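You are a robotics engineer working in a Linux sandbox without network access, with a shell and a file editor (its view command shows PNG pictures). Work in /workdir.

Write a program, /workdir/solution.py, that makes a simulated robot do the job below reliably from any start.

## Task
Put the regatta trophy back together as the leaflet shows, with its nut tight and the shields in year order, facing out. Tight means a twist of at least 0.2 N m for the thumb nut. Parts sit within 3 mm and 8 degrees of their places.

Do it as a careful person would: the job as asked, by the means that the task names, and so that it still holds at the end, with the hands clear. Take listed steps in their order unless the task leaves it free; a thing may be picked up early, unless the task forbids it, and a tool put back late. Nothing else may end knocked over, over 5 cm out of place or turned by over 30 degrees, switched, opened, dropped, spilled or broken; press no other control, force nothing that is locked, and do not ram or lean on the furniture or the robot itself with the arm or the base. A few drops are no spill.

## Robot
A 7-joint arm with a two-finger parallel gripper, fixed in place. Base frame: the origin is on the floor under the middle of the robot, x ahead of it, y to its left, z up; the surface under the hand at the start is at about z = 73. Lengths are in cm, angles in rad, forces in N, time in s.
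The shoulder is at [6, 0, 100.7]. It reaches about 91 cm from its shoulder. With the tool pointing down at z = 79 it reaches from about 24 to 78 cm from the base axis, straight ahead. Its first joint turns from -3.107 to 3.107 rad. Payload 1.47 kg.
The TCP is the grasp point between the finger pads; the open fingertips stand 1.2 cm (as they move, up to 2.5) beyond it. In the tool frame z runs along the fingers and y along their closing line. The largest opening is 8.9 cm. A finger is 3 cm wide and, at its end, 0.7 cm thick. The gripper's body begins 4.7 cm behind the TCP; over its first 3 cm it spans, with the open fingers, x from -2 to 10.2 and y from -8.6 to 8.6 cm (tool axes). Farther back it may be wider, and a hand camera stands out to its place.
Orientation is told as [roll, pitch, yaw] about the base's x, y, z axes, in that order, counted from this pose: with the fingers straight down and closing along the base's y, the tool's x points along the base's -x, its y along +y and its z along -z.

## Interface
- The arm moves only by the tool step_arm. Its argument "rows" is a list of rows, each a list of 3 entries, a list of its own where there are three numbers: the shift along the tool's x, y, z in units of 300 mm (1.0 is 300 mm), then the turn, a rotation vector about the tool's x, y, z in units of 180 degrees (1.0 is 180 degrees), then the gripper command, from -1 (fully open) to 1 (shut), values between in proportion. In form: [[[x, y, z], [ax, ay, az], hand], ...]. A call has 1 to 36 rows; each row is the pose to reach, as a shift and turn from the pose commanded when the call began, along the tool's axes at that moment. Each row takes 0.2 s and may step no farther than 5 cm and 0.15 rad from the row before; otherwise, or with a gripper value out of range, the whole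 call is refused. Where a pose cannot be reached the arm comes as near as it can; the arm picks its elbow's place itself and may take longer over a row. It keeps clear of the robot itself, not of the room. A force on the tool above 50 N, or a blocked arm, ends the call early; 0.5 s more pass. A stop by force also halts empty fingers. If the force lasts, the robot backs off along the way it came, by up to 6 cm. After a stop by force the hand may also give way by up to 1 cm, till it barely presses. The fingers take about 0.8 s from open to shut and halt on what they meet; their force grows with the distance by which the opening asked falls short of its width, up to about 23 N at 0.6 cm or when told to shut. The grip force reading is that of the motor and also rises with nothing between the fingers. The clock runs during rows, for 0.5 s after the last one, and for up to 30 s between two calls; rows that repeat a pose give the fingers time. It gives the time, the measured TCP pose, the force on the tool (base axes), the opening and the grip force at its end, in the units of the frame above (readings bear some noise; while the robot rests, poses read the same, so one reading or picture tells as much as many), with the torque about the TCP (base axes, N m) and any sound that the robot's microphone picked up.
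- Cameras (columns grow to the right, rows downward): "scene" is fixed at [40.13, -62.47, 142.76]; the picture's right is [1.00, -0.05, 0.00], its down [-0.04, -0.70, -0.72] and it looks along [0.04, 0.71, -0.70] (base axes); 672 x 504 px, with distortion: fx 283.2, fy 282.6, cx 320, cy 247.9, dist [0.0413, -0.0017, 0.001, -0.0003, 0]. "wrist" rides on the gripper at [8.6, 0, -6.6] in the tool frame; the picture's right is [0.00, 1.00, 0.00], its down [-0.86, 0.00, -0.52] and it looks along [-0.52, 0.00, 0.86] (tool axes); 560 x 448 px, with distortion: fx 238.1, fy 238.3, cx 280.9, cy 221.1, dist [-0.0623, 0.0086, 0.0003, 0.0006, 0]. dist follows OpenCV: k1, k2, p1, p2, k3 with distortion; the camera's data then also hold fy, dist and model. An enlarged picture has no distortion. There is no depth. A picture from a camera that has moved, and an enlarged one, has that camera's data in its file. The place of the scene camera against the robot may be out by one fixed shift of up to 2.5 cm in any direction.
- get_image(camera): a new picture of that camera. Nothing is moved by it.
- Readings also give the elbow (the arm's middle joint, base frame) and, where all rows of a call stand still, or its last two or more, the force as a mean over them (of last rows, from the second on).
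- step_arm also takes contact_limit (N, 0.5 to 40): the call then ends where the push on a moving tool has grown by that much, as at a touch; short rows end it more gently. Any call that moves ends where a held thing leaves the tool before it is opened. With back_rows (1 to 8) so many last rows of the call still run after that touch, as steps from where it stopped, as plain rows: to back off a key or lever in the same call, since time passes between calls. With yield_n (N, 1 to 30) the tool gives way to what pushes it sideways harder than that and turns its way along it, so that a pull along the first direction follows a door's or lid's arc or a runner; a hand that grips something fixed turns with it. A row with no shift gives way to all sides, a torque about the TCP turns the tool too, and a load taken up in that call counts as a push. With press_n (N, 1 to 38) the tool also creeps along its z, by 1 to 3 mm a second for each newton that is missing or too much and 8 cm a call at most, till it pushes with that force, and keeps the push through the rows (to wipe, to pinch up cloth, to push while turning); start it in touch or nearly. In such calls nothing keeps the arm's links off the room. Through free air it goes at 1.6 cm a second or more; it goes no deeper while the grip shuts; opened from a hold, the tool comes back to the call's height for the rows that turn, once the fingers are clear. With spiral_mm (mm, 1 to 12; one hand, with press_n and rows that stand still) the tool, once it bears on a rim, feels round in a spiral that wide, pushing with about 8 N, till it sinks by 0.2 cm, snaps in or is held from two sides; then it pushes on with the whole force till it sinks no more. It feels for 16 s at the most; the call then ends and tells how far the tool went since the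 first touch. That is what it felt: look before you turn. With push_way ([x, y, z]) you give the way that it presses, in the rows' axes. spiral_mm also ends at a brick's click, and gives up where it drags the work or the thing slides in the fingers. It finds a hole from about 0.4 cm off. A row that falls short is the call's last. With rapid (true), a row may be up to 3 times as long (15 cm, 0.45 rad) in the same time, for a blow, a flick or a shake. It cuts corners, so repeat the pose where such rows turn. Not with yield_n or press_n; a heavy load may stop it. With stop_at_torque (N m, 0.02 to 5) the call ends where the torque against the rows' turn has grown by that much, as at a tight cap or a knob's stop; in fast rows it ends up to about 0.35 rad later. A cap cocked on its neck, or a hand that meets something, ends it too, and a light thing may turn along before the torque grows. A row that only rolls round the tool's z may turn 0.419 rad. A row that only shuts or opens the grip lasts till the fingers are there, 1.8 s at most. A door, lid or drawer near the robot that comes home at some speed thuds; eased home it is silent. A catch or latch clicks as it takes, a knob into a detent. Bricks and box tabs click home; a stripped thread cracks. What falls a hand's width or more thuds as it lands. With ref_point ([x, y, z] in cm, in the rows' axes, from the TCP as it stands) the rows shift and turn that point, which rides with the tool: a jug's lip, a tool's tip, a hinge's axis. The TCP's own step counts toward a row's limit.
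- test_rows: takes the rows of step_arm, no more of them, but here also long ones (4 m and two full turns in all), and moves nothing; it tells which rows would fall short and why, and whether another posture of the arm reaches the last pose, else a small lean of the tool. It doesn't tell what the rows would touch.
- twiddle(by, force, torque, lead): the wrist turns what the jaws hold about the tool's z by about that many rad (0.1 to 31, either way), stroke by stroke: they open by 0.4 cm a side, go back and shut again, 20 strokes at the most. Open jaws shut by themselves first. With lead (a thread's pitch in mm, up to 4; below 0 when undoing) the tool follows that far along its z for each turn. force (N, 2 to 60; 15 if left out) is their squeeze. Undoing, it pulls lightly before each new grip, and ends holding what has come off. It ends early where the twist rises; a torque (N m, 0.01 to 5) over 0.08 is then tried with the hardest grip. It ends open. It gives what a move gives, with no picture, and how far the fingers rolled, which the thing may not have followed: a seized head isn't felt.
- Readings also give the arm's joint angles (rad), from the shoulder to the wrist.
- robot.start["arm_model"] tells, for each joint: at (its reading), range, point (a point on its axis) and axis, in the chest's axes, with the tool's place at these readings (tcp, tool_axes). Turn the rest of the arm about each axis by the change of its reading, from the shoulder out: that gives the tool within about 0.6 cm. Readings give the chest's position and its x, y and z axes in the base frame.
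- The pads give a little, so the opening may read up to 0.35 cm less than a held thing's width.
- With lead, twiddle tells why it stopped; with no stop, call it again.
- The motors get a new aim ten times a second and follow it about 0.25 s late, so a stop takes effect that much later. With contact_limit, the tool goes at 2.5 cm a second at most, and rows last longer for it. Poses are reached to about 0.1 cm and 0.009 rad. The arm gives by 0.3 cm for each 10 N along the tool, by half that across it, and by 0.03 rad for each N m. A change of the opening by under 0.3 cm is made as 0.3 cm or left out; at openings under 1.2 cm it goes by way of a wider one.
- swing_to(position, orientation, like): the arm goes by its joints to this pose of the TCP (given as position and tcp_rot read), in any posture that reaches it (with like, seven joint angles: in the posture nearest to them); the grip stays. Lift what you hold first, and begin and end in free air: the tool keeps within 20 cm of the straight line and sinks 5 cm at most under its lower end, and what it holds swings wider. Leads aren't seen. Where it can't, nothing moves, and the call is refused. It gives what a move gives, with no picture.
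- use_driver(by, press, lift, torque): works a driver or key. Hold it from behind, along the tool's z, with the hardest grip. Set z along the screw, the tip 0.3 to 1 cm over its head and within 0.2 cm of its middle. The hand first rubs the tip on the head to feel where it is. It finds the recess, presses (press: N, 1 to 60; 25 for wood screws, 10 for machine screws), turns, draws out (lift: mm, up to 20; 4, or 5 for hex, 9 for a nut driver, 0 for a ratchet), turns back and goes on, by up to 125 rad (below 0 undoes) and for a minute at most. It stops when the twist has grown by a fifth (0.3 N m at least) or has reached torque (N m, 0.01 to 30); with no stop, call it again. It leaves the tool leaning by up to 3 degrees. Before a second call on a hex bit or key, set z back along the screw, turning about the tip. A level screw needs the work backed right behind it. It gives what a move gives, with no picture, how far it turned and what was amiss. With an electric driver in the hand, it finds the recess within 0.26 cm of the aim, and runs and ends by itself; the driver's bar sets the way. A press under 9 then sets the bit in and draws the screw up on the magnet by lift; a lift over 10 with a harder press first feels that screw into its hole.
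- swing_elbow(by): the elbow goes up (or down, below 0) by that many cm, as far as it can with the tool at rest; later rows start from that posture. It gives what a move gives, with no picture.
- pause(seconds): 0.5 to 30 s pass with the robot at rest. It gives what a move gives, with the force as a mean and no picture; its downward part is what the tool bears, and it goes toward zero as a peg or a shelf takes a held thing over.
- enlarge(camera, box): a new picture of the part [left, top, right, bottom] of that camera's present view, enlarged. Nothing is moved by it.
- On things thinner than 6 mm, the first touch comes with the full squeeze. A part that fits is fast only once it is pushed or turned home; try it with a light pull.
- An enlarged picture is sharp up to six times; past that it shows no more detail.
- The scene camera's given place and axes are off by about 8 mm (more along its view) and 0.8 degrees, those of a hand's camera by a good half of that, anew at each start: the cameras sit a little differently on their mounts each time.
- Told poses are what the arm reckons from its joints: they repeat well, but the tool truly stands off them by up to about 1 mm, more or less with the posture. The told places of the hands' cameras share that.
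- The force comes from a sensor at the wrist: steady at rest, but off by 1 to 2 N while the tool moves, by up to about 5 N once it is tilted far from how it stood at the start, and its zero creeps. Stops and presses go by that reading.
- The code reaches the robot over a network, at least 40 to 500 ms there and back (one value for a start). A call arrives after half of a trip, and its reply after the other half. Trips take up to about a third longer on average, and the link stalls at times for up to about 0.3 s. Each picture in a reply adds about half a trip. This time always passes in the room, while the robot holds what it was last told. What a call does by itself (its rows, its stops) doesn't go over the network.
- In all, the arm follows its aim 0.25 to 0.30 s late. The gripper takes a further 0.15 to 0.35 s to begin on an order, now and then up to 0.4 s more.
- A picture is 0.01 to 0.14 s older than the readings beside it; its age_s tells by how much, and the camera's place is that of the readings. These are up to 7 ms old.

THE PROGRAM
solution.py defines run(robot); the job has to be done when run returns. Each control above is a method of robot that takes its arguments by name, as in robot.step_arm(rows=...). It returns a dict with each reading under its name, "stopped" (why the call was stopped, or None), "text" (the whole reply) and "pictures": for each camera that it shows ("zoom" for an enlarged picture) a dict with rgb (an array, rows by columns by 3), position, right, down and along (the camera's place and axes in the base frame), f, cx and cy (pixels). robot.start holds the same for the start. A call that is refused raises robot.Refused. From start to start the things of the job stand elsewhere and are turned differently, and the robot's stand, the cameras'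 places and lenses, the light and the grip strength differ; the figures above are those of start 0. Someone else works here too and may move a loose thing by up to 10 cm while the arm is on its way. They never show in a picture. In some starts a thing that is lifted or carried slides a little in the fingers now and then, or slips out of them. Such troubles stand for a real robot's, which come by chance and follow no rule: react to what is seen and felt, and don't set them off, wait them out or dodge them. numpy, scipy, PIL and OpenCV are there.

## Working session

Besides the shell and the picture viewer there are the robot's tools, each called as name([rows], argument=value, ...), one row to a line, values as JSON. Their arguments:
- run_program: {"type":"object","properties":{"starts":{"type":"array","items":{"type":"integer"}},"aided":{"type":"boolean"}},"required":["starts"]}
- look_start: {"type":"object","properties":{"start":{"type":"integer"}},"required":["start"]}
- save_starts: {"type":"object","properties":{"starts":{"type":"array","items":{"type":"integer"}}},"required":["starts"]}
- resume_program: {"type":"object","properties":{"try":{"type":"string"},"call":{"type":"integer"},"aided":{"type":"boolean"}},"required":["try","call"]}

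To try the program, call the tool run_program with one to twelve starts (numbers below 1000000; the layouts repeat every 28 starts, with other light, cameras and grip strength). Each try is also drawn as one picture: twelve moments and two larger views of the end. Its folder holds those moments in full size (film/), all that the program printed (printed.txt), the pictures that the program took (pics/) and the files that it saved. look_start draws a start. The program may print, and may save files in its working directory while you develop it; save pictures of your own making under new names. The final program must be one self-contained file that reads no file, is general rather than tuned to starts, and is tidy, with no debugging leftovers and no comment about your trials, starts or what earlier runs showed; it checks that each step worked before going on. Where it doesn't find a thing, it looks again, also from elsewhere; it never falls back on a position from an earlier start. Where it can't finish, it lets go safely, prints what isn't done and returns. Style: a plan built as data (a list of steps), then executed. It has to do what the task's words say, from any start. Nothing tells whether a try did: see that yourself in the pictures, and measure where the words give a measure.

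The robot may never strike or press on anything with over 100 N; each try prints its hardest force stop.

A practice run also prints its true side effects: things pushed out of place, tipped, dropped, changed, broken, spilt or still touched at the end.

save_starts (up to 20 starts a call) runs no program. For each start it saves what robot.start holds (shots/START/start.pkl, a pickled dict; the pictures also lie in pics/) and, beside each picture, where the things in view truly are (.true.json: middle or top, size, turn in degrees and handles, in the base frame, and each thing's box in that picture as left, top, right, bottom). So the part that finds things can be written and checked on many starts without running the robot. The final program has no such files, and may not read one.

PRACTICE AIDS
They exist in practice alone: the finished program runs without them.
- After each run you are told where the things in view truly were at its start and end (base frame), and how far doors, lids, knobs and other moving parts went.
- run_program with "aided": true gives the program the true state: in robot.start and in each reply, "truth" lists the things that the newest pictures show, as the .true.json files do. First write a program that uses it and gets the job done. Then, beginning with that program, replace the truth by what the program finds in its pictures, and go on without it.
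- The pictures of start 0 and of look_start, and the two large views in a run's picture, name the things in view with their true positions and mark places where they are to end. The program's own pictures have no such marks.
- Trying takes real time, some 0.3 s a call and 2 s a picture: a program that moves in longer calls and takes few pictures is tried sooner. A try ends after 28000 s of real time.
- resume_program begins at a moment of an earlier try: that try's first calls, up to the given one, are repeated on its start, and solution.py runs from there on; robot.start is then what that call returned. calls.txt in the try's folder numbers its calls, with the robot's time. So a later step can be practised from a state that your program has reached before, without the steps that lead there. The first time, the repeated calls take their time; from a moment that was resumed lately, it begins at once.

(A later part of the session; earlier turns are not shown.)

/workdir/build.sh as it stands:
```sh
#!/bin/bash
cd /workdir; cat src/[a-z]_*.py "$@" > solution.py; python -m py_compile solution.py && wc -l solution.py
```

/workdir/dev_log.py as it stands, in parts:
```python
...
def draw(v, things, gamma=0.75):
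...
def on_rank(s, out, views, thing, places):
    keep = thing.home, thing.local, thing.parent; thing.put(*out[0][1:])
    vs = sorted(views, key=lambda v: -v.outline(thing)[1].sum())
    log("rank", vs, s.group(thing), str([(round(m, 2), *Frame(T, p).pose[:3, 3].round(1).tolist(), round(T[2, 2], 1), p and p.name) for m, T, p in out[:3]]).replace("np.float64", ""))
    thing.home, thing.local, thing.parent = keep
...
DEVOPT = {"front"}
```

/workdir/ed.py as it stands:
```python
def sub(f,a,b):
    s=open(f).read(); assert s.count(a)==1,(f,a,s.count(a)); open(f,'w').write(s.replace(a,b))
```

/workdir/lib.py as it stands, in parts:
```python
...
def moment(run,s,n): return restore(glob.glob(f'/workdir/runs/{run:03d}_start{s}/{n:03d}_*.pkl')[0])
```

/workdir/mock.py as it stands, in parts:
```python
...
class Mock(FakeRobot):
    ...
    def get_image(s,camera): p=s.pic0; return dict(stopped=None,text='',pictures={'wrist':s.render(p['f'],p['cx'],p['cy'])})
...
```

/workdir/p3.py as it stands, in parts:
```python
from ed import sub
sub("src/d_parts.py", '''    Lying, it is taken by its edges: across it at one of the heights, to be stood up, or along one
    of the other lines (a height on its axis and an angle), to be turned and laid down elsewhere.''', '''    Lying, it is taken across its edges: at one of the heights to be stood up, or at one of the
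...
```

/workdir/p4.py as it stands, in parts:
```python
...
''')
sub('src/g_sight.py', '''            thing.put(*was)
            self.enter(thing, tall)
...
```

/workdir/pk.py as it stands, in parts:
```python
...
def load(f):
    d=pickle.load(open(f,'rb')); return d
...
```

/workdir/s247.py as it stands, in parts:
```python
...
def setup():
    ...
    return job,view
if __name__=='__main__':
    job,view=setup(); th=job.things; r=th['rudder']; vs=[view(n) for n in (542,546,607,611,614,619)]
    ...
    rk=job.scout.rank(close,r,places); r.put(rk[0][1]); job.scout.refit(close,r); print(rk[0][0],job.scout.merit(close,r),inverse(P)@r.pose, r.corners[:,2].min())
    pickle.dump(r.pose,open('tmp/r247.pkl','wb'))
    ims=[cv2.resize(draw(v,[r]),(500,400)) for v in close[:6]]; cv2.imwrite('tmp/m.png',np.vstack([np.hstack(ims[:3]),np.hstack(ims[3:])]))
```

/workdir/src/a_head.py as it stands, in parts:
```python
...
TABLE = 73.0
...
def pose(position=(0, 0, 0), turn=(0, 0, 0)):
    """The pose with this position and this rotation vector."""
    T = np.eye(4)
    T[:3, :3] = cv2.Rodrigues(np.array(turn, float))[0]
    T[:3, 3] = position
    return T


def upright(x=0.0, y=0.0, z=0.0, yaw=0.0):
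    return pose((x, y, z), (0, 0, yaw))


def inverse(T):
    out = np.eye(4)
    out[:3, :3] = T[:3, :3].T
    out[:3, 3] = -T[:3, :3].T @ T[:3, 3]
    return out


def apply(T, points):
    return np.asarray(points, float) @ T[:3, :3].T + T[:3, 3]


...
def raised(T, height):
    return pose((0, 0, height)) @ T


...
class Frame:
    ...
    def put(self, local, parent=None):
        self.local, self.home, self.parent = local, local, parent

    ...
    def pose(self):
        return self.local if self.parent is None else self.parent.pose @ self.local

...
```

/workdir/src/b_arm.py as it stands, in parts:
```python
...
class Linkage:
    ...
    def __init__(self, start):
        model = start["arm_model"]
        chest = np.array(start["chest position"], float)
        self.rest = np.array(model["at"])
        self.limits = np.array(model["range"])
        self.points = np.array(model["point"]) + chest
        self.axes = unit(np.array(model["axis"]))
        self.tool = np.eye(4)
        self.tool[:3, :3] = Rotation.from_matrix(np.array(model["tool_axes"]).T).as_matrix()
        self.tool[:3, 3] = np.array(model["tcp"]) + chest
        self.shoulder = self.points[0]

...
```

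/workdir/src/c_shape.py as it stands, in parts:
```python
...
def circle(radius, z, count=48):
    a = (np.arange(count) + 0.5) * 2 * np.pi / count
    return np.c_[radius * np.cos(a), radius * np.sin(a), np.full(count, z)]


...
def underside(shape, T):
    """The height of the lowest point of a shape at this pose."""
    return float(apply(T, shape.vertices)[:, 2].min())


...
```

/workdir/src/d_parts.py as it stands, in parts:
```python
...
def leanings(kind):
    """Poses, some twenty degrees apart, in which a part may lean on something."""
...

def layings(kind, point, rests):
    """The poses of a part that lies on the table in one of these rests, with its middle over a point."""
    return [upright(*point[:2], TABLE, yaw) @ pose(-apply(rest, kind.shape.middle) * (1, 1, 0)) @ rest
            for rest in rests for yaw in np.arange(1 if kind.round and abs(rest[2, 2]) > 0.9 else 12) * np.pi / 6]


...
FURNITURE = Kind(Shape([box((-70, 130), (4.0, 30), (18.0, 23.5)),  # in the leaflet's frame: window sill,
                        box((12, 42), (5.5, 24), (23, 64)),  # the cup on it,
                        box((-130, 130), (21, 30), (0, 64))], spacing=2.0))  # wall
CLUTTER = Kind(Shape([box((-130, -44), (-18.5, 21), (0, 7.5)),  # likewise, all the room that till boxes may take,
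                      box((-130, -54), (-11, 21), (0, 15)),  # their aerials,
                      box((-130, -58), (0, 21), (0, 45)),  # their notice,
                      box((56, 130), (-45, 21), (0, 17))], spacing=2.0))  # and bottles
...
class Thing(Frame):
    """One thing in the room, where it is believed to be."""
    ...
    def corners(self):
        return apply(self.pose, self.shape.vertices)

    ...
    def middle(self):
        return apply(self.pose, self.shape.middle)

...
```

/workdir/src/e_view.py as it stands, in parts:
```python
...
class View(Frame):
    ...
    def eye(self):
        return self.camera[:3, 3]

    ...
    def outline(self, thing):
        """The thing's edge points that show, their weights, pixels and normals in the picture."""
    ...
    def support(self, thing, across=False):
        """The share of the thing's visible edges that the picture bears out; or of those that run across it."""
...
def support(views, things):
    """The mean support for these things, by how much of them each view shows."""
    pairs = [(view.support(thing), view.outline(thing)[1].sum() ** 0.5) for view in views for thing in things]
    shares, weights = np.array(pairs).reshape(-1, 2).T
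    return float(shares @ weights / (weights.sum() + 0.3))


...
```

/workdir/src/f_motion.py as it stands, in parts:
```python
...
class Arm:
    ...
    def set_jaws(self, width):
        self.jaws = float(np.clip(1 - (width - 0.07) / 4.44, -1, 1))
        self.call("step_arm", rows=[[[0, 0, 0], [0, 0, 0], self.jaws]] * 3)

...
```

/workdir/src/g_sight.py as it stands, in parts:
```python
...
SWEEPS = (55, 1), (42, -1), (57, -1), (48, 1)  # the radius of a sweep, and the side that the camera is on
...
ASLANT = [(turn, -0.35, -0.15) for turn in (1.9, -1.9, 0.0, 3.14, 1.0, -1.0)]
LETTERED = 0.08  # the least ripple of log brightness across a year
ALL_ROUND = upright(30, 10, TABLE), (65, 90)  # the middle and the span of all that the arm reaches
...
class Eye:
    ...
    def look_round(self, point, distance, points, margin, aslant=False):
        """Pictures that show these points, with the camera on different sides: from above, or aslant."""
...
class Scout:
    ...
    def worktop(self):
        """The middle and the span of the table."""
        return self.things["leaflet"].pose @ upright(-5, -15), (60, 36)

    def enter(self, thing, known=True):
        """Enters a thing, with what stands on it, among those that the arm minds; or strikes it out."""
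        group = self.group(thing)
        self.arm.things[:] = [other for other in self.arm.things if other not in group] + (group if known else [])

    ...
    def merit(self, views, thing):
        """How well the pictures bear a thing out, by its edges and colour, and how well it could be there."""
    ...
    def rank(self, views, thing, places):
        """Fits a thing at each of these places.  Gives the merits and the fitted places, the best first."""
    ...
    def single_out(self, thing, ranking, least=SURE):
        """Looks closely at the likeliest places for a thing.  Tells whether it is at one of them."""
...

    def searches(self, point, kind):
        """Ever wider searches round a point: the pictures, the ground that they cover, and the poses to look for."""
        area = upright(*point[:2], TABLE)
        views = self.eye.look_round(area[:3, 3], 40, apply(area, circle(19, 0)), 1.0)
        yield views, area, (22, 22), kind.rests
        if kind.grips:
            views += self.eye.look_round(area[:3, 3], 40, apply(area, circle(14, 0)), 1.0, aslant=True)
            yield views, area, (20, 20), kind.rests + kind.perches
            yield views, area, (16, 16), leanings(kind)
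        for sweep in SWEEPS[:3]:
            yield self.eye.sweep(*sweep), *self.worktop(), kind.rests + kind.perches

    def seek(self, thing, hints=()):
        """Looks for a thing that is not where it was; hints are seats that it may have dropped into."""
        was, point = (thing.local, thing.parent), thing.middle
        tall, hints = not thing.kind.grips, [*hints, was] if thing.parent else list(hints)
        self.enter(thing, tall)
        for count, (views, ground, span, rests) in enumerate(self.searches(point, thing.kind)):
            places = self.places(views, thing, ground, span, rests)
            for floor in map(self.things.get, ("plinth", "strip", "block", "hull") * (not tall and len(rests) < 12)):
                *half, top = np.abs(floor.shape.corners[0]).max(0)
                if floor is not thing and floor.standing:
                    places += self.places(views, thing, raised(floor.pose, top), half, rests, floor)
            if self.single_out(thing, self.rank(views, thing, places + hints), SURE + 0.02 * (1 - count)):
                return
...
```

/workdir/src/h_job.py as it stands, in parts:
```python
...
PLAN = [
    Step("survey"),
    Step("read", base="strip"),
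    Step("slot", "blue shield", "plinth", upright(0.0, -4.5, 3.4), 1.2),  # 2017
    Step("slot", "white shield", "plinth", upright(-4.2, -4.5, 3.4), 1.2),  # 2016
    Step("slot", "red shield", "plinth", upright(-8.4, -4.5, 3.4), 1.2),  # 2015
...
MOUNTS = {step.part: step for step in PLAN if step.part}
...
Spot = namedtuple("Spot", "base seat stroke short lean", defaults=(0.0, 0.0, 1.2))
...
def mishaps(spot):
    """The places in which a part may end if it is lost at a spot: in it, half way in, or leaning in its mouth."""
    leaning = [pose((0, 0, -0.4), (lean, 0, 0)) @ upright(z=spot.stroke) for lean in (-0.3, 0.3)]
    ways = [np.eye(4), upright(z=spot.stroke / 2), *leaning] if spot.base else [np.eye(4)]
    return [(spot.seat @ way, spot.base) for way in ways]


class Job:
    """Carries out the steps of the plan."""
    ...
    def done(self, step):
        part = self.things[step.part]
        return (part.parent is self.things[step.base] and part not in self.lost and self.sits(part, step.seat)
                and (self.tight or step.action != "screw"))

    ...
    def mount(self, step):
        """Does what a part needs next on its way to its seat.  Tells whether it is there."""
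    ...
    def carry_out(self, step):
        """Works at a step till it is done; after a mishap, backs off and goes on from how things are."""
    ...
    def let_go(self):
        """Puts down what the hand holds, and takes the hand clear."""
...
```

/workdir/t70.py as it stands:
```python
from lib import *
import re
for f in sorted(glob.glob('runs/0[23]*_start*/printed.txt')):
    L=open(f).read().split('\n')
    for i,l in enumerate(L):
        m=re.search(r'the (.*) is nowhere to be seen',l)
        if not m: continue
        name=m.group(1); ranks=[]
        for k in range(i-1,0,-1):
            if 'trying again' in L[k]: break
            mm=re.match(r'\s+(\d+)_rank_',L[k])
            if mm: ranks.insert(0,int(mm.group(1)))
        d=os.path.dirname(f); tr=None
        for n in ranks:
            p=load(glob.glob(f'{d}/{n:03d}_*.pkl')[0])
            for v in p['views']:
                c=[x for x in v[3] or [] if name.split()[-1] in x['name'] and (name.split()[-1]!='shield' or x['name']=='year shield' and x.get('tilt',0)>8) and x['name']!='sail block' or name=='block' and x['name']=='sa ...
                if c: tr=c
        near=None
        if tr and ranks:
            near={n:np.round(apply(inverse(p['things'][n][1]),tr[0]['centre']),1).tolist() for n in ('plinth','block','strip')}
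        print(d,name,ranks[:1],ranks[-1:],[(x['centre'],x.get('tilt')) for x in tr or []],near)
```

```bash
cd /workdir; sed -i "s|            p=load(glob.glob(f'{d}/{n:03d}_\*.pkl')\[0\])|            g=glob.glob(f'{d}/{n:03d}_*.pkl')\n            if not g: continue\n            p=load(g[0])|" t70.py; python t70.py
```

```text
runs/023_start19 blue shield [42] [62] [([34.6, 31.3, 76.1], 11), ([36.3, 29.7, 76.6], 74), ([38.5, 27.0, 76.0], 9)] {'plinth': [8.8, -9.7, 3.0], 'block': [-14.2, -23.0, 3.1], 'strip': [12.0, -1.1, 3.1]}
runs/024_start201 rudder [102] [125] [([46.7, 48.1, 87.7], 46)] {'plinth': [3.1, 1.6, 14.7], 'block': [-21.3, -8.6, 14.5], 'strip': [-30.7, 14.1, 14.5]}
runs/028_start8 red shield [76] [98] [([56.7, 4.8, 73.2], 90), ([56.4, -0.5, 76.0], 9), ([52.5, 3.5, 76.0], 9)] {'plinth': [6.6, -17.2, 0.1], 'block': [-22.3, -5.9, 0.1], 'strip': [3.5, -2.9, 0.1]}
runs/029_start10 mainsail [96] [114] [([71.4, -45.8, 75.0], 114)] {'plinth': [-21.3, -15.4, 2.0], 'block': [-3.5, 13.9, 2.0], 'strip': [-0.8, -32.2, 1.9]}
runs/029_start18 jib [71] [88] [([-3.7, 34.4, 0.3], 91)] {'plinth': [19.6, 55.0, -72.7], 'block': [-61.2, -35.0, -72.8], 'strip': [54.3, 18.9, -72.7]}
runs/029_start3 mainsail [149] [167] [([53.0, 29.3, 77.4], 82)] {'plinth': [13.2, 1.0, 4.4], 'block': [-11.4, 2.3, 4.4], 'strip': [4.8, -17.8, 4.4]}
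runs/029_start7 jib [103] [119] [([13.6, 21.9, 0.3], 91)] {'plinth': [2.4, -31.2, -72.7], 'block': [-31.2, -24.0, -72.8], 'strip': [10.3, 13.9, -72.6]}
runs/033_start1 plinth [121] [126] [([47.5, 42.7, 80.2], 0)] {'plinth': [0.8, -0.2, 7.1], 'block': [-28.9, -3.8, 7.2], 'strip': [13.1, -20.5, 7.2]}
runs/033_start13 mainsail [66] [84] [([52.5, 43.0, 75.9], 93)] {'plinth': [7.8, 6.7, 2.9], 'block': [-20.2, 10.5, 2.9], 'strip': [5.6, -27.4, 2.9]}
runs/033_start13 block [107] [119] [([57.4, 20.7, 75.2], 0)] {'plinth': [25.2, -8.0, 2.2], 'block': [22.2, 39.5, 2.2], 'strip': [-10.9, -11.6, 2.2]}
runs/033_start21 mainsail [69] [90] [([38.5, 38.5, 75.6], 92)] {'plinth': [-5.5, 7.2, 2.5], 'block': [-24.8, 1.2, 2.6], 'strip': [-16.5, 12.3, 2.6]}
runs/034_start8 mainsail [64] [102] [([71.6, 13.8, 78.2], 33)] {'plinth': [11.6, -0.6, 5.1], 'block': [-13.1, 9.0, 5.2], 'strip': [-0.6, 20.1, 5.2]}
runs/036_start18 thumb nut [78] [98] [([48.8, 40.1, 74.2], 90)] {'plinth': [-3.2, 7.3, 1.2], 'block': [-24.5, 2.9, 1.2], 'strip': [-14.3, 15.5, 1.2]}
runs/037_start3 bell foot [28] [65] [([31.4, 52.2, 73.8], 0)] {'plinth': [-18.3, -0.2, 0.8], 'block': [-43.0, 3.9, 0.8], 'strip': [35.9, -22.6, 0.8]}
runs/037_start9 bell foot [28] [33] [] None
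runs/037_start9 plinth [264] [284] [] None
runs/038_start247 rudder [] [] [] None
```

```bash
cd /workdir; cat > t71.py <<'EOF'
from s247 import *
def proppings(kind, prop, leans=(0.1, 0.45, 0.8, 1.1), step=1.3):
    *half, top = np.abs(prop.shape.corners[0]).max(0)
    for stand, turn, lean in product(kind.perches or kind.rests[1:2], (0, np.pi), leans):
        x, y, _ = stand[:3, 2 if kind.round else 1]
        T = pose(turn=(-lean, 0, 0)) @ upright(yaw=np.arctan2(x, y) + turn) @ stand
        T = raised(T, -underside(kind.shape, T))
        points = apply(T, kind.shape.points)
        depth = points[points[:, 2] < top, 1].max()
        for k in range(4):
            for along in np.arange(-half[k % 2], half[k % 2], step):
                yield prop.pose @ upright(yaw=k * np.pi / 2) @ upright(along, 0.15 - half[1 - k % 2] - depth) @ T
def case(c):
    if c=='247':
        job,view=setup(); return job,[view(n) for n in (542,546,607,611,614,619)],job.things['rudder'],load('tmp/r247.pkl')[:3,3]+(0,0,-1),np.array([58.5,12,90])
    run,s,a,b,name,true=c; best=None
    for n in range(a,b+1):
        g=glob.glob(f'/workdir/runs/{run:03d}_start{s}/{n:03d}_rank*.pkl')
        if not g: continue
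        d=load(g[0]); vs=d['views']
        if len(vs) in (4,5) and all(p['f']<700 for p,*_ in vs): best=n; break
    job,views=moment(run,s,best); part=job.things[name]; job.scout.enter(part,False); print('moment',best,len(views))
    return job,views,part,np.array(true),np.array(true)
CASES=['247',(33,13,66,84,'mainsail',[52.5,43.0,75.9]),(33,21,69,90,'mainsail',[38.5,38.5,75.6]),(34,8,64,102,'mainsail',[71.6,13.8,78.2]),(36,18,78,98,'thumb nut',[48.8,40.1,74.2]),(29,10,96,114,'mainsail',[71.4,-45.8,75.0]),(29,3,149,167,'mainsail',[53.0,29.3,77.4])]
if __name__=='__main__':
  for k in map(int,sys.argv[1:]):
    job,vs,part,true,point=case(CASES[k]); s=job.scout
    places=[(T,None) for n in ('plinth','strip','block') for T in proppings(part.kind,job.things[n]) if np.linalg.norm((apply(T,part.shape.middle)-point)[:2])<12]
    t=time.time(); rk=s.rank(vs,part,places)
    print(k,part.name,len(part.kind.perches),len(places),round(time.time()-t),[(round(m,2),np.linalg.norm(apply(T,part.shape.middle)-true).round(1)) for m,T,_ in rk[:8]],flush=True)
    part.put(rk[0][1]); ims=[cv2.resize(draw(v,[part]),(375,300)) for v in sorted(vs,key=lambda v:-v.outline(part)[1].sum())[:4]]; cv2.imwrite(f'tmp/c{k}.png',np.hstack(ims))
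    pickle.dump(rk[:20],open(f'tmp/c{k}.pkl','wb'))
EOF
export OMP_NUM_THREADS=1; (timeout 560 python t71.py 0 1 4 > tmp/o1.txt 2>&1 & timeout 560 python t71.py 2 3 > tmp/o2.txt 2>&1; wait); cat tmp/o1.txt tmp/o2.txt | sed 's/np.float64//g'
```

```text
0 rudder 6 1640 167 [(0.54, (1.5)), (0.5, (12.5)), (0.5, (11.0)), (0.5, (8.3)), (0.49, (12.6)), (0.49, (11.1)), (0.49, (9.6)), (0.49, (10.0))]
moment 67 5
1 mainsail 6 1186 169 [(0.64, (8.8)), (0.6, (0.1)), (0.42, (12.5)), (0.39, (7.1)), (0.38, (11.8)), (0.38, (11.2)), (0.37, (10.3)), (0.37, (11.8))]
moment 81 5
4 thumb nut 0 175 16 [((0.47), (0.5)), ((0.42), (0.5)), ((0.42), (0.6)), ((0.42), (0.5)), ((0.4), (0.5)), ((0.4), (0.7)), ((0.37), (0.4)), ((0.37), (0.6))]
moment 72 5
2 mainsail 6 1342 227 [(0.64, (12.0)), (0.63, (12.3)), (0.6, (10.8)), (0.58, (11.8)), (0.58, (10.0)), (0.58, (11.1)), (0.57, (10.6)), (0.57, (9.7))]
```

```bash
cd /workdir; cat > t72.py <<'EOF'
from t71 import *
rows=[]
for k,pick in ((0,0),(1,1),(1,0),(2,0),(4,0)):
    job,vs,part,true,point=case(CASES[k]); rk=load(f'tmp/c{k}.pkl'); part.put(rk[pick][1]); job.scout.enter(part)
    print(k,part.pose[2,:3].round(2),apply(inverse(job.things['plinth'].pose),part.middle).round(1),round(support(vs,[part]),2),round(job.scout.merit(vs,part),2))
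    rows.append(np.hstack([cv2.resize(draw(v,[part]),(375,300)) for v in sorted(vs,key=lambda v:-v.outline(part)[1].sum())[:4]]))
cv2.imwrite('tmp/m.png',np.vstack(rows))
EOF
python t72.py
```

```text
0 [ 0.   -0.41  0.91] [ 8.  -6.5  2.6] 0.55 0.55
moment 67 5
1 [ 0.63  0.77 -0.06] [7.9 6.7 2.9] 0.6 0.6
moment 67 5
1 [-0.35 -0.72  0.6 ] [11.5 -1.2  3.9] 0.2 0.2
moment 72 5
2 [-0.01 -0.21  0.98] [5.5 5.  7.2] 0.64 0.64
moment 81 5
4 [-1.   -0.03  0.03] [-3.5  7.   1.2] 0.47 0.47
```

View /workdir/tmp/m.png

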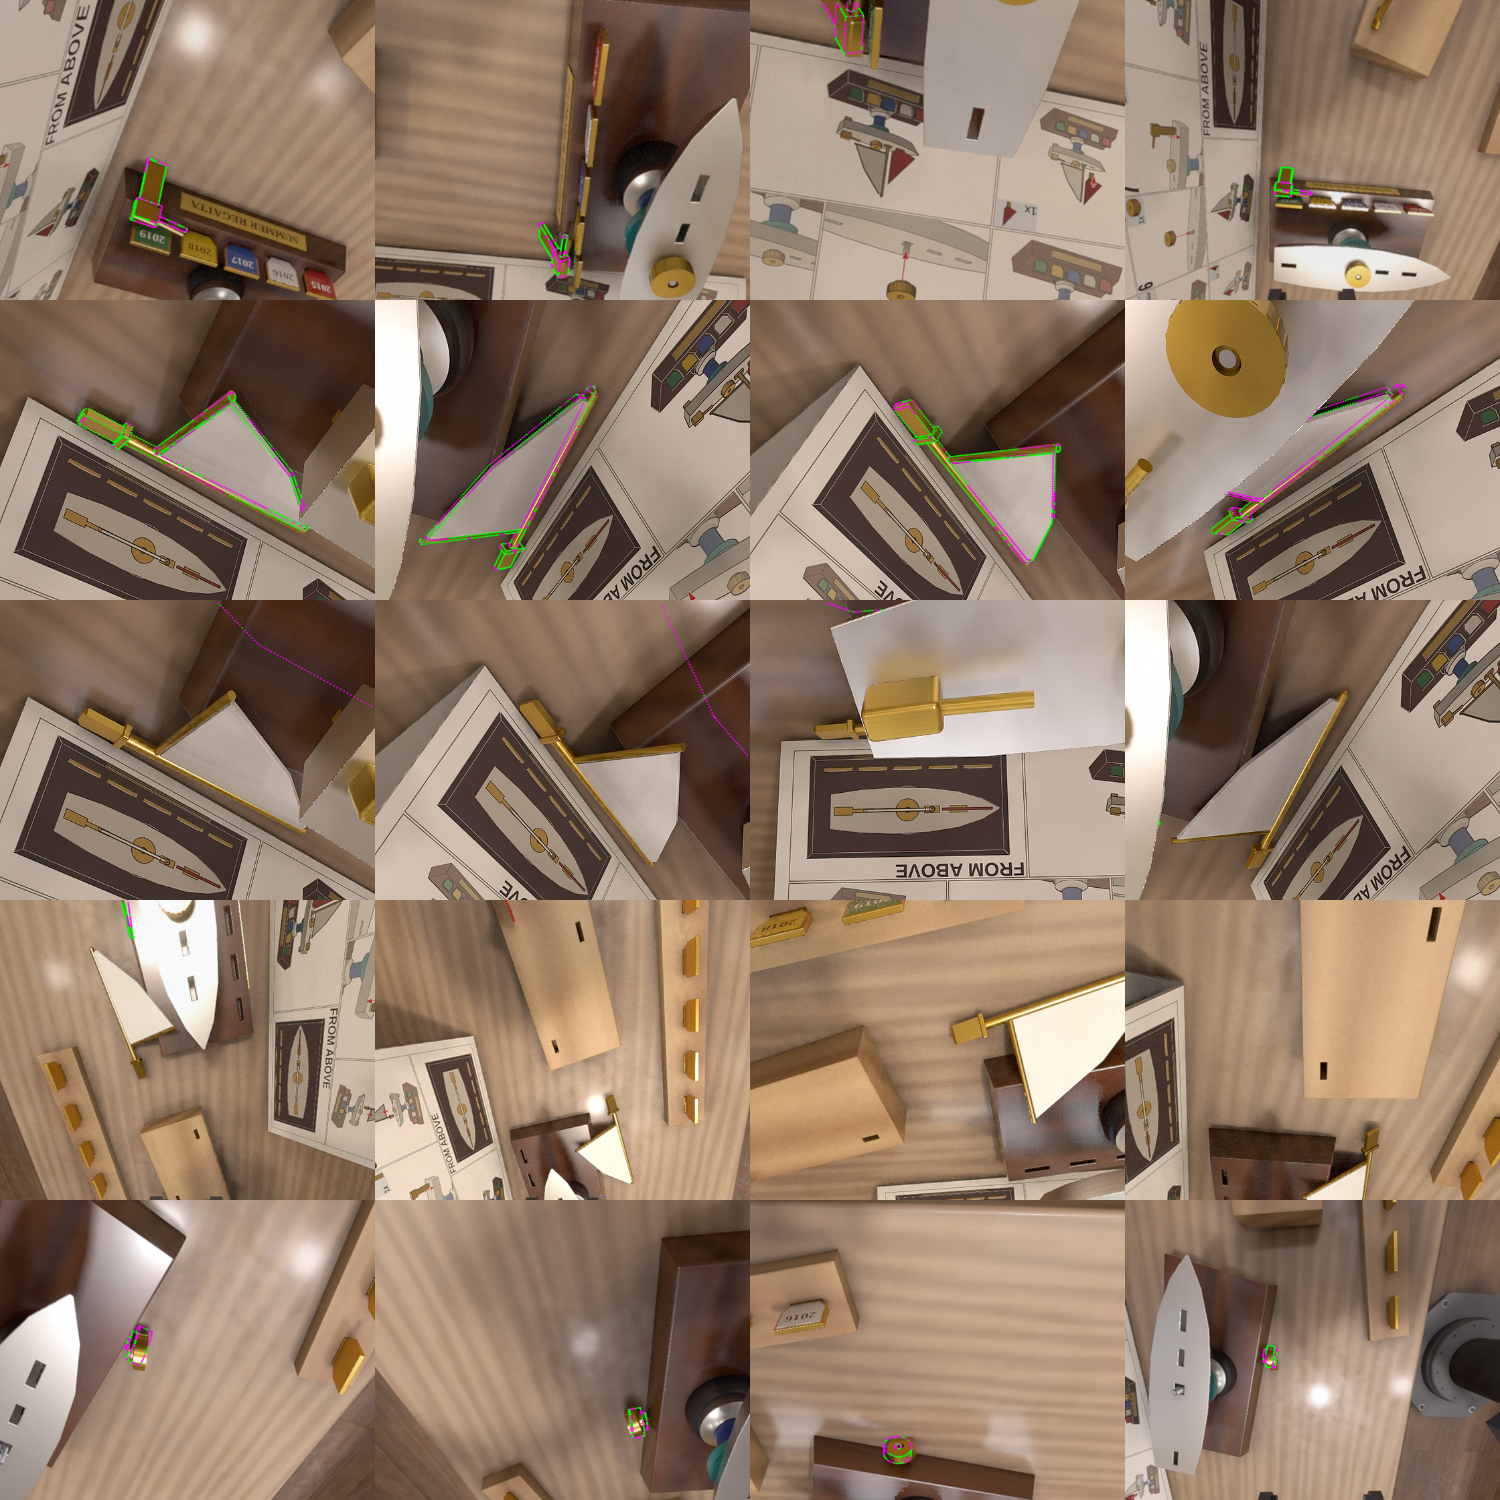

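```bash
cd /workdir; cat dev_rudder.py; cat dev_x.py | head -40; grep -l resum runs/*/printed.txt 2>/dev/null | head; ls runs | grep -v "_start[0-9]*$" | head; head -5 runs/038_start247/calls.txt; sed -n 480,492p runs/038_start247/calls.txt
```

```text
# ---- stress: the rudder goes out of its block and into it again, with a slide each time
def clean_run(robot):
    job = Job(robot)
    job.carry_out(PLAN[0])
    step = MOUNTS["rudder"] = Step("slot", "rudder", "block", RIG["rudder"][1], 4.0)
    for trial in range(7):
        print("## trial", trial)
        RNG.get("did", set()).clear()
        try:
            try: job.fetch(step)
            except Trouble as trouble:
                print("fetch:", trouble); job.lost += [job.things["rudder"]] * isinstance(trouble, Missing); job.arm.retreat()
            job.carry_out(step)
        except Defeat as defeat:
            print("Stopping", defeat); break
DEVOPT.clear()
def on_sound(job, out, *a):
    part = job.arm.load
    t = [x for x in DEV["last_truth"] or [] if x["name"] == "rudder"]
    if part and t: print("   tilt believed", np.degrees(np.arcsin(part.pose[2, 0])).round(1), "true", t[0]["tilt"], "off", (inverse(upright(yaw=yaw_of(part.pose))) @ pose(np.array(t[0]["centre"]) - part.middle))[:3, 3].round(2))
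wrap_method(Job, "sound", on_sound)


def run(robot):
    np.set_printoptions(precision=2, suppress=True, linewidth=170)
    def show(rep, tag):
        print(tag, [rep.get(k) for k in ("position", "ft_force", "wrist_torque", "width")], [(t["centre"], t["yaw"], t["tilt"], t["foot_top_z"]) for t in rep.get("truth") or [] if t["name"] == "rudder"])
    show(robot.start, "start")
    pic = robot.get_image(camera="scene")["pictures"]["scene"]
    v = View(pic, Frame()); c = v.project(np.array([robot.start["position"]]) - (0, 0, 4))[0]
    box = [int(c[0] - 56), int(c[1] - 42), int(c[0] + 56), int(c[1] + 42)]
    def shot(tag):
        rep = robot.enlarge(camera="scene", box=box); show(rep, tag); cv2.imwrite(f"x_{tag}.png", rep["pictures"]["zoom"]["rgb"][..., ::-1])
    shot("before")
    jaws = float(np.clip(1 - (1.85 - 0.07) / 4.44, -1, 1))
    rep = robot.step_arm(rows=[[[0, 0, 0], [0, 0, 0], jaws]]); show(rep, "open"); shot("after")
    robot.pause(seconds=1); shot("later")
1 1.1 s step_arm
2 3.7 s swing_to
3 6.4 s swing_to
4 9.1 s swing_to
5 10.3 s step_arm
480 1018.6 s step_arm
481 1018.8 s enlarge
482 1021.2 s step_arm
483 1023.6 s step_arm
484 1023.8 s enlarge
485 1026.4 s swing_to
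486 1028.6 s swing_to
487 1030.4 s step_arm
488 1032.6 s step_arm
489 1035.0 s swing_to
490 1036.2 s step_arm
491 1036.5 s enlarge
492 1039.5 s swing_to
```

```bash
cd /workdir; cat > p5.py <<'EOF'
from ed import sub
sub('src/d_parts.py', '''def layings(kind, point, rests):''', '''def proppings(kind, prop):
    """The poses of a part that stands on its edge on the table and leans on one of a prop's four sides."""
    *half, top = np.abs(prop.shape.corners[0]).max(0)
    for stand, turn, lean in product(kind.perches or kind.rests[1:2], (0, np.pi), (0.1, 0.45, 0.9)):
        x, y, _ = stand[:3, 2 if kind.round else 1]
        T = pose(turn=(-lean, 0, 0)) @ upright(yaw=np.arctan2(x, y) + turn) @ stand
        T = raised(T, -underside(kind.shape, T))
        points = apply(T, kind.shape.points)
        depth = points[points[:, 2] < top, 1].max() - 0.15
        for side, (length, width) in enumerate(2 * [half, half[::-1]]):
            for along in np.arange(-length, length, 1.2):
                yield prop.pose @ upright(yaw=side * np.pi / 2) @ upright(along, -width - depth) @ T


def layings(kind, point, rests):''')
sub('src/g_sight.py', '''    def searches(self, point, kind):
        """Ever wider searches round a point: the pictures, the ground that they cover, and the poses to look for."""
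        area = upright(*point[:2], TABLE)
        views = self.eye.look_round(area[:3, 3], 40, apply(area, circle(19, 0)), 1.0)
        yield views, area, (22, 22), kind.rests
        if kind.grips:
            views += self.eye.look_round(area[:3, 3], 40, apply(area, circle(14, 0)), 1.0, aslant=True)
            yield views, area, (20, 20), kind.rests + kind.perches
            yield views, area, (16, 16), leanings(kind)
        for sweep in SWEEPS[:3]:
            yield self.eye.sweep(*sweep), *self.worktop(), kind.rests + kind.perches

    def seek(self, thing, hints=()):
        """Looks for a thing that is not where it was; hints are seats that it may have dropped into."""
        was, point = (thing.local, thing.parent), thing.middle
        tall, hints = not thing.kind.grips, [*hints, was] if thing.parent else list(hints)
        self.enter(thing, tall)
        for count, (views, ground, span, rests) in enumerate(self.searches(point, thing.kind)):
            places = self.places(views, thing, ground, span, rests)
            for floor in map(self.things.get, ("plinth", "strip", "block", "hull") * (not tall and len(rests) < 12)):
                *half, top = np.abs(floor.shape.corners[0]).max(0)
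                if floor is not thing and floor.standing:
                    places += self.places(views, thing, raised(floor.pose, top), half, rests, floor)
            if self.single_out(''', '''    def searches(self, thing):
        """Ever wider searches round a thing's last place: the pictures, and the places in them that are likely."""
        kind, point, area = thing.kind, thing.middle, upright(*thing.middle[:2], TABLE)
        props = [prop for prop in map(self.things.get, PROPS) if kind.grips and prop is not thing and prop.standing]

        def places(ground, span, rests):
            found = self.places(views, thing, ground, span, rests)
            for prop in props * (len(rests) < 12):
                *half, top = np.abs(prop.shape.corners[0]).max(0)
                found += self.places(views, thing, raised(prop.pose, top), half, rests, prop)
            return found

        views = self.eye.look_round(area[:3, 3], 40, apply(area, circle(19, 0)), 1.0)
        yield views, places(area, (22, 22), kind.rests)
        if kind.grips:
            views += self.eye.look_round(area[:3, 3], 40, apply(area, circle(14, 0)), 1.0, aslant=True)
            yield views, places(area, (20, 20), kind.rests + kind.perches)
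            propped = [(T, None) for prop in props if not prop.parent for T in proppings(kind, prop)
                       if np.linalg.norm((apply(T, kind.shape.middle) - point)[:2]) < 12]
            yield views, places(area, (16, 16), leanings(kind)) + propped
        for sweep in SWEEPS[:3]:
            views = self.eye.sweep(*sweep)
            yield views, places(*self.worktop(), kind.rests + kind.perches)

    def seek(self, thing, hints=()):
        """Looks for a thing that is not where it was; hints are seats that it may have dropped into."""
        was, tall = (thing.local, thing.parent), not thing.kind.grips
        hints = [*hints, was] if thing.parent else list(hints)
        self.enter(thing, tall)
        for count, (views, places) in enumerate(self.searches(thing)):
            if self.single_out(''')
sub('src/g_sight.py', '''LETTERED = 0.08''', '''PROPS = "plinth", "strip", "block", "hull"  # what a fallen part may lie or lean on
LETTERED = 0.08''')
EOF
python p5.py; awk 'length>120' src/*; python - <<'EOF'
import pickle, numpy as np
d=pickle.load(open('/workdir/tmp/s247.pkl','rb')); st=pickle.load(open('/workdir/shots/23/start.pkl','rb'))
open('/workdir/dev_247.py','w').write('''

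# ---- resume: the state of start 247 just after the rudder has slipped
KNOWN = %r
MODEL = %r
def clean_run(robot):
    robot.start = dict(robot.get_image(camera="wrist"), **{k: v for k, v in robot.start.items() if k != "pictures"}); robot.start.setdefault("arm_model", MODEL)
    job = Job(robot); th = job.things; job.scout.calibrated = job.tight = True; job.eye.mount.put(np.array(KNOWN["mount"]))
    for n in ("plinth", "leaflet", "block", "strip"): th[n].put(np.array(KNOWN[n]))
    for step in PLAN:
        if step.part and step.base == "plinth": th[step.part].put(step.seat, th["plinth"])
    job.arm.things[:] = th.values(); job.arm.bounds[1:] = [Thing("furniture", k, parent=th["leaflet"]) for k in (FURNITURE, CLUTTER)]
    job.arm.load_width = 1.0; job.arm.set_jaws(2.4)
    rudder = th["rudder"]; job.origin = rudder.pose; rudder.put(pose(job.arm.hand.pose[:3, 3] - (0, 0, 5))); print("lost at", rudder.middle)
    job.lost = [rudder]; job.hints[rudder] = mishaps(Spot(th["hull"], MOUNTS["rudder"].seat, 4.0))
    try:
        for step in PLAN[PLAN.index(MOUNTS["rudder"]):]: job.carry_out(step)
    except Defeat as defeat: print("Stopping", defeat); job.let_go()
    print([name for name, step in MOUNTS.items() if not job.done(step)])
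DEVOPT.clear()
''' % ({k:v.round(5).tolist() for k,v in d.items()}, st['arm_model']))
EOF
sed -i 's/for step in PLAN\[PLAN.index(MOUNTS\["rudder"\]):\]/for step in PLAN[-4:]/' dev_247.py; ./build.sh dev_log.py dev_247.py
```

```text
2098 solution.py
```

resume_program(try="038_start247", call=488, aided=true)

```text
start 247: the program ran to its end; ended at 2453 s after 647 calls; force stops 0; side effects: none; picture: runs/039_start247/film.png
truly, at the start (base frame, cm): trophy plinth middle [52.6, 12.4, 80.2], turned 3.0 degrees; round tier middle [49.0, 25.0, 73.9], turned -9.0 degrees; bell foot middle [57.7, 44.2, 73.8], turned -147.0 degrees; column middle [32.0, 44.0, 74.3], turned -15.0 degrees; sea disc middle [46.0, 36.4, 73.6], turned -103.0 degrees; boat hull middle [34.2, 19.9, 74.3], turned -83.0 degrees; mainsail middle [53.3, -14.9, 83.0], turned -102.0 degrees; jib sail middle [51.0, -25.8, 81.3], turned -102.0 degrees; rudder middle [46.5, -18.0, 76.2], turned -102.0 degrees; year shield middle [35.1, -20.2, 76.0], turned -90.0 degrees; year shield middle [35.1, -3.4, 76.0], turned -90.0 degrees; year shield middle [35.1, -25.8, 76.0], turned -90.0 degrees; year shield middle [35.1, -14.6, 76.0], turned -90.0 degrees; year shield middle [35.1, -9.0, 76.0], turned -90.0 degrees; thumb nut middle [56.6, 28.1, 73.7], turned 156.0 degrees; shield strip middle [35.1, -14.6, 74.0], turned -90.0 degrees
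truly, at the end (base frame, cm): trophy plinth middle [52.6, 12.4, 80.2], turned 3.0 degrees; round tier middle [52.5, 13.1, 77.3], turned 110.0 degrees; bell foot middle [52.5, 13.1, 79.0], turned -107.0 degrees; column middle [52.6, 13.1, 81.1], turned -76.0 degrees; sea disc middle [52.5, 13.0, 83.0], turned -100.0 degrees; boat hull middle [51.8, 13.0, 84.9], turned 3.0 degrees; mainsail middle [53.5, 13.1, 91.8], turned 3.0 degrees; jib sail middle [45.5, 12.7, 90.1], turned 2.0 degrees; rudder middle [58.9, 13.4, 85.0], turned 4.0 degrees; year shield middle [44.4, 7.5, 77.4], turned 3.0 degrees; year shield middle [48.6, 7.7, 77.4], turned 4.0 degrees; year shield middle [52.8, 7.9, 77.4], turned 3.0 degrees; year shield middle [57.0, 8.3, 77.4], turned 3.0 degrees; year shield middle [61.1, 8.5, 77.4], turned 3.0 degrees; thumb nut middle [52.5, 13.1, 86.9], turned 66.0 degrees; leaflet middle [75.6, 7.0, 86.3], turned -90.0 degrees
```

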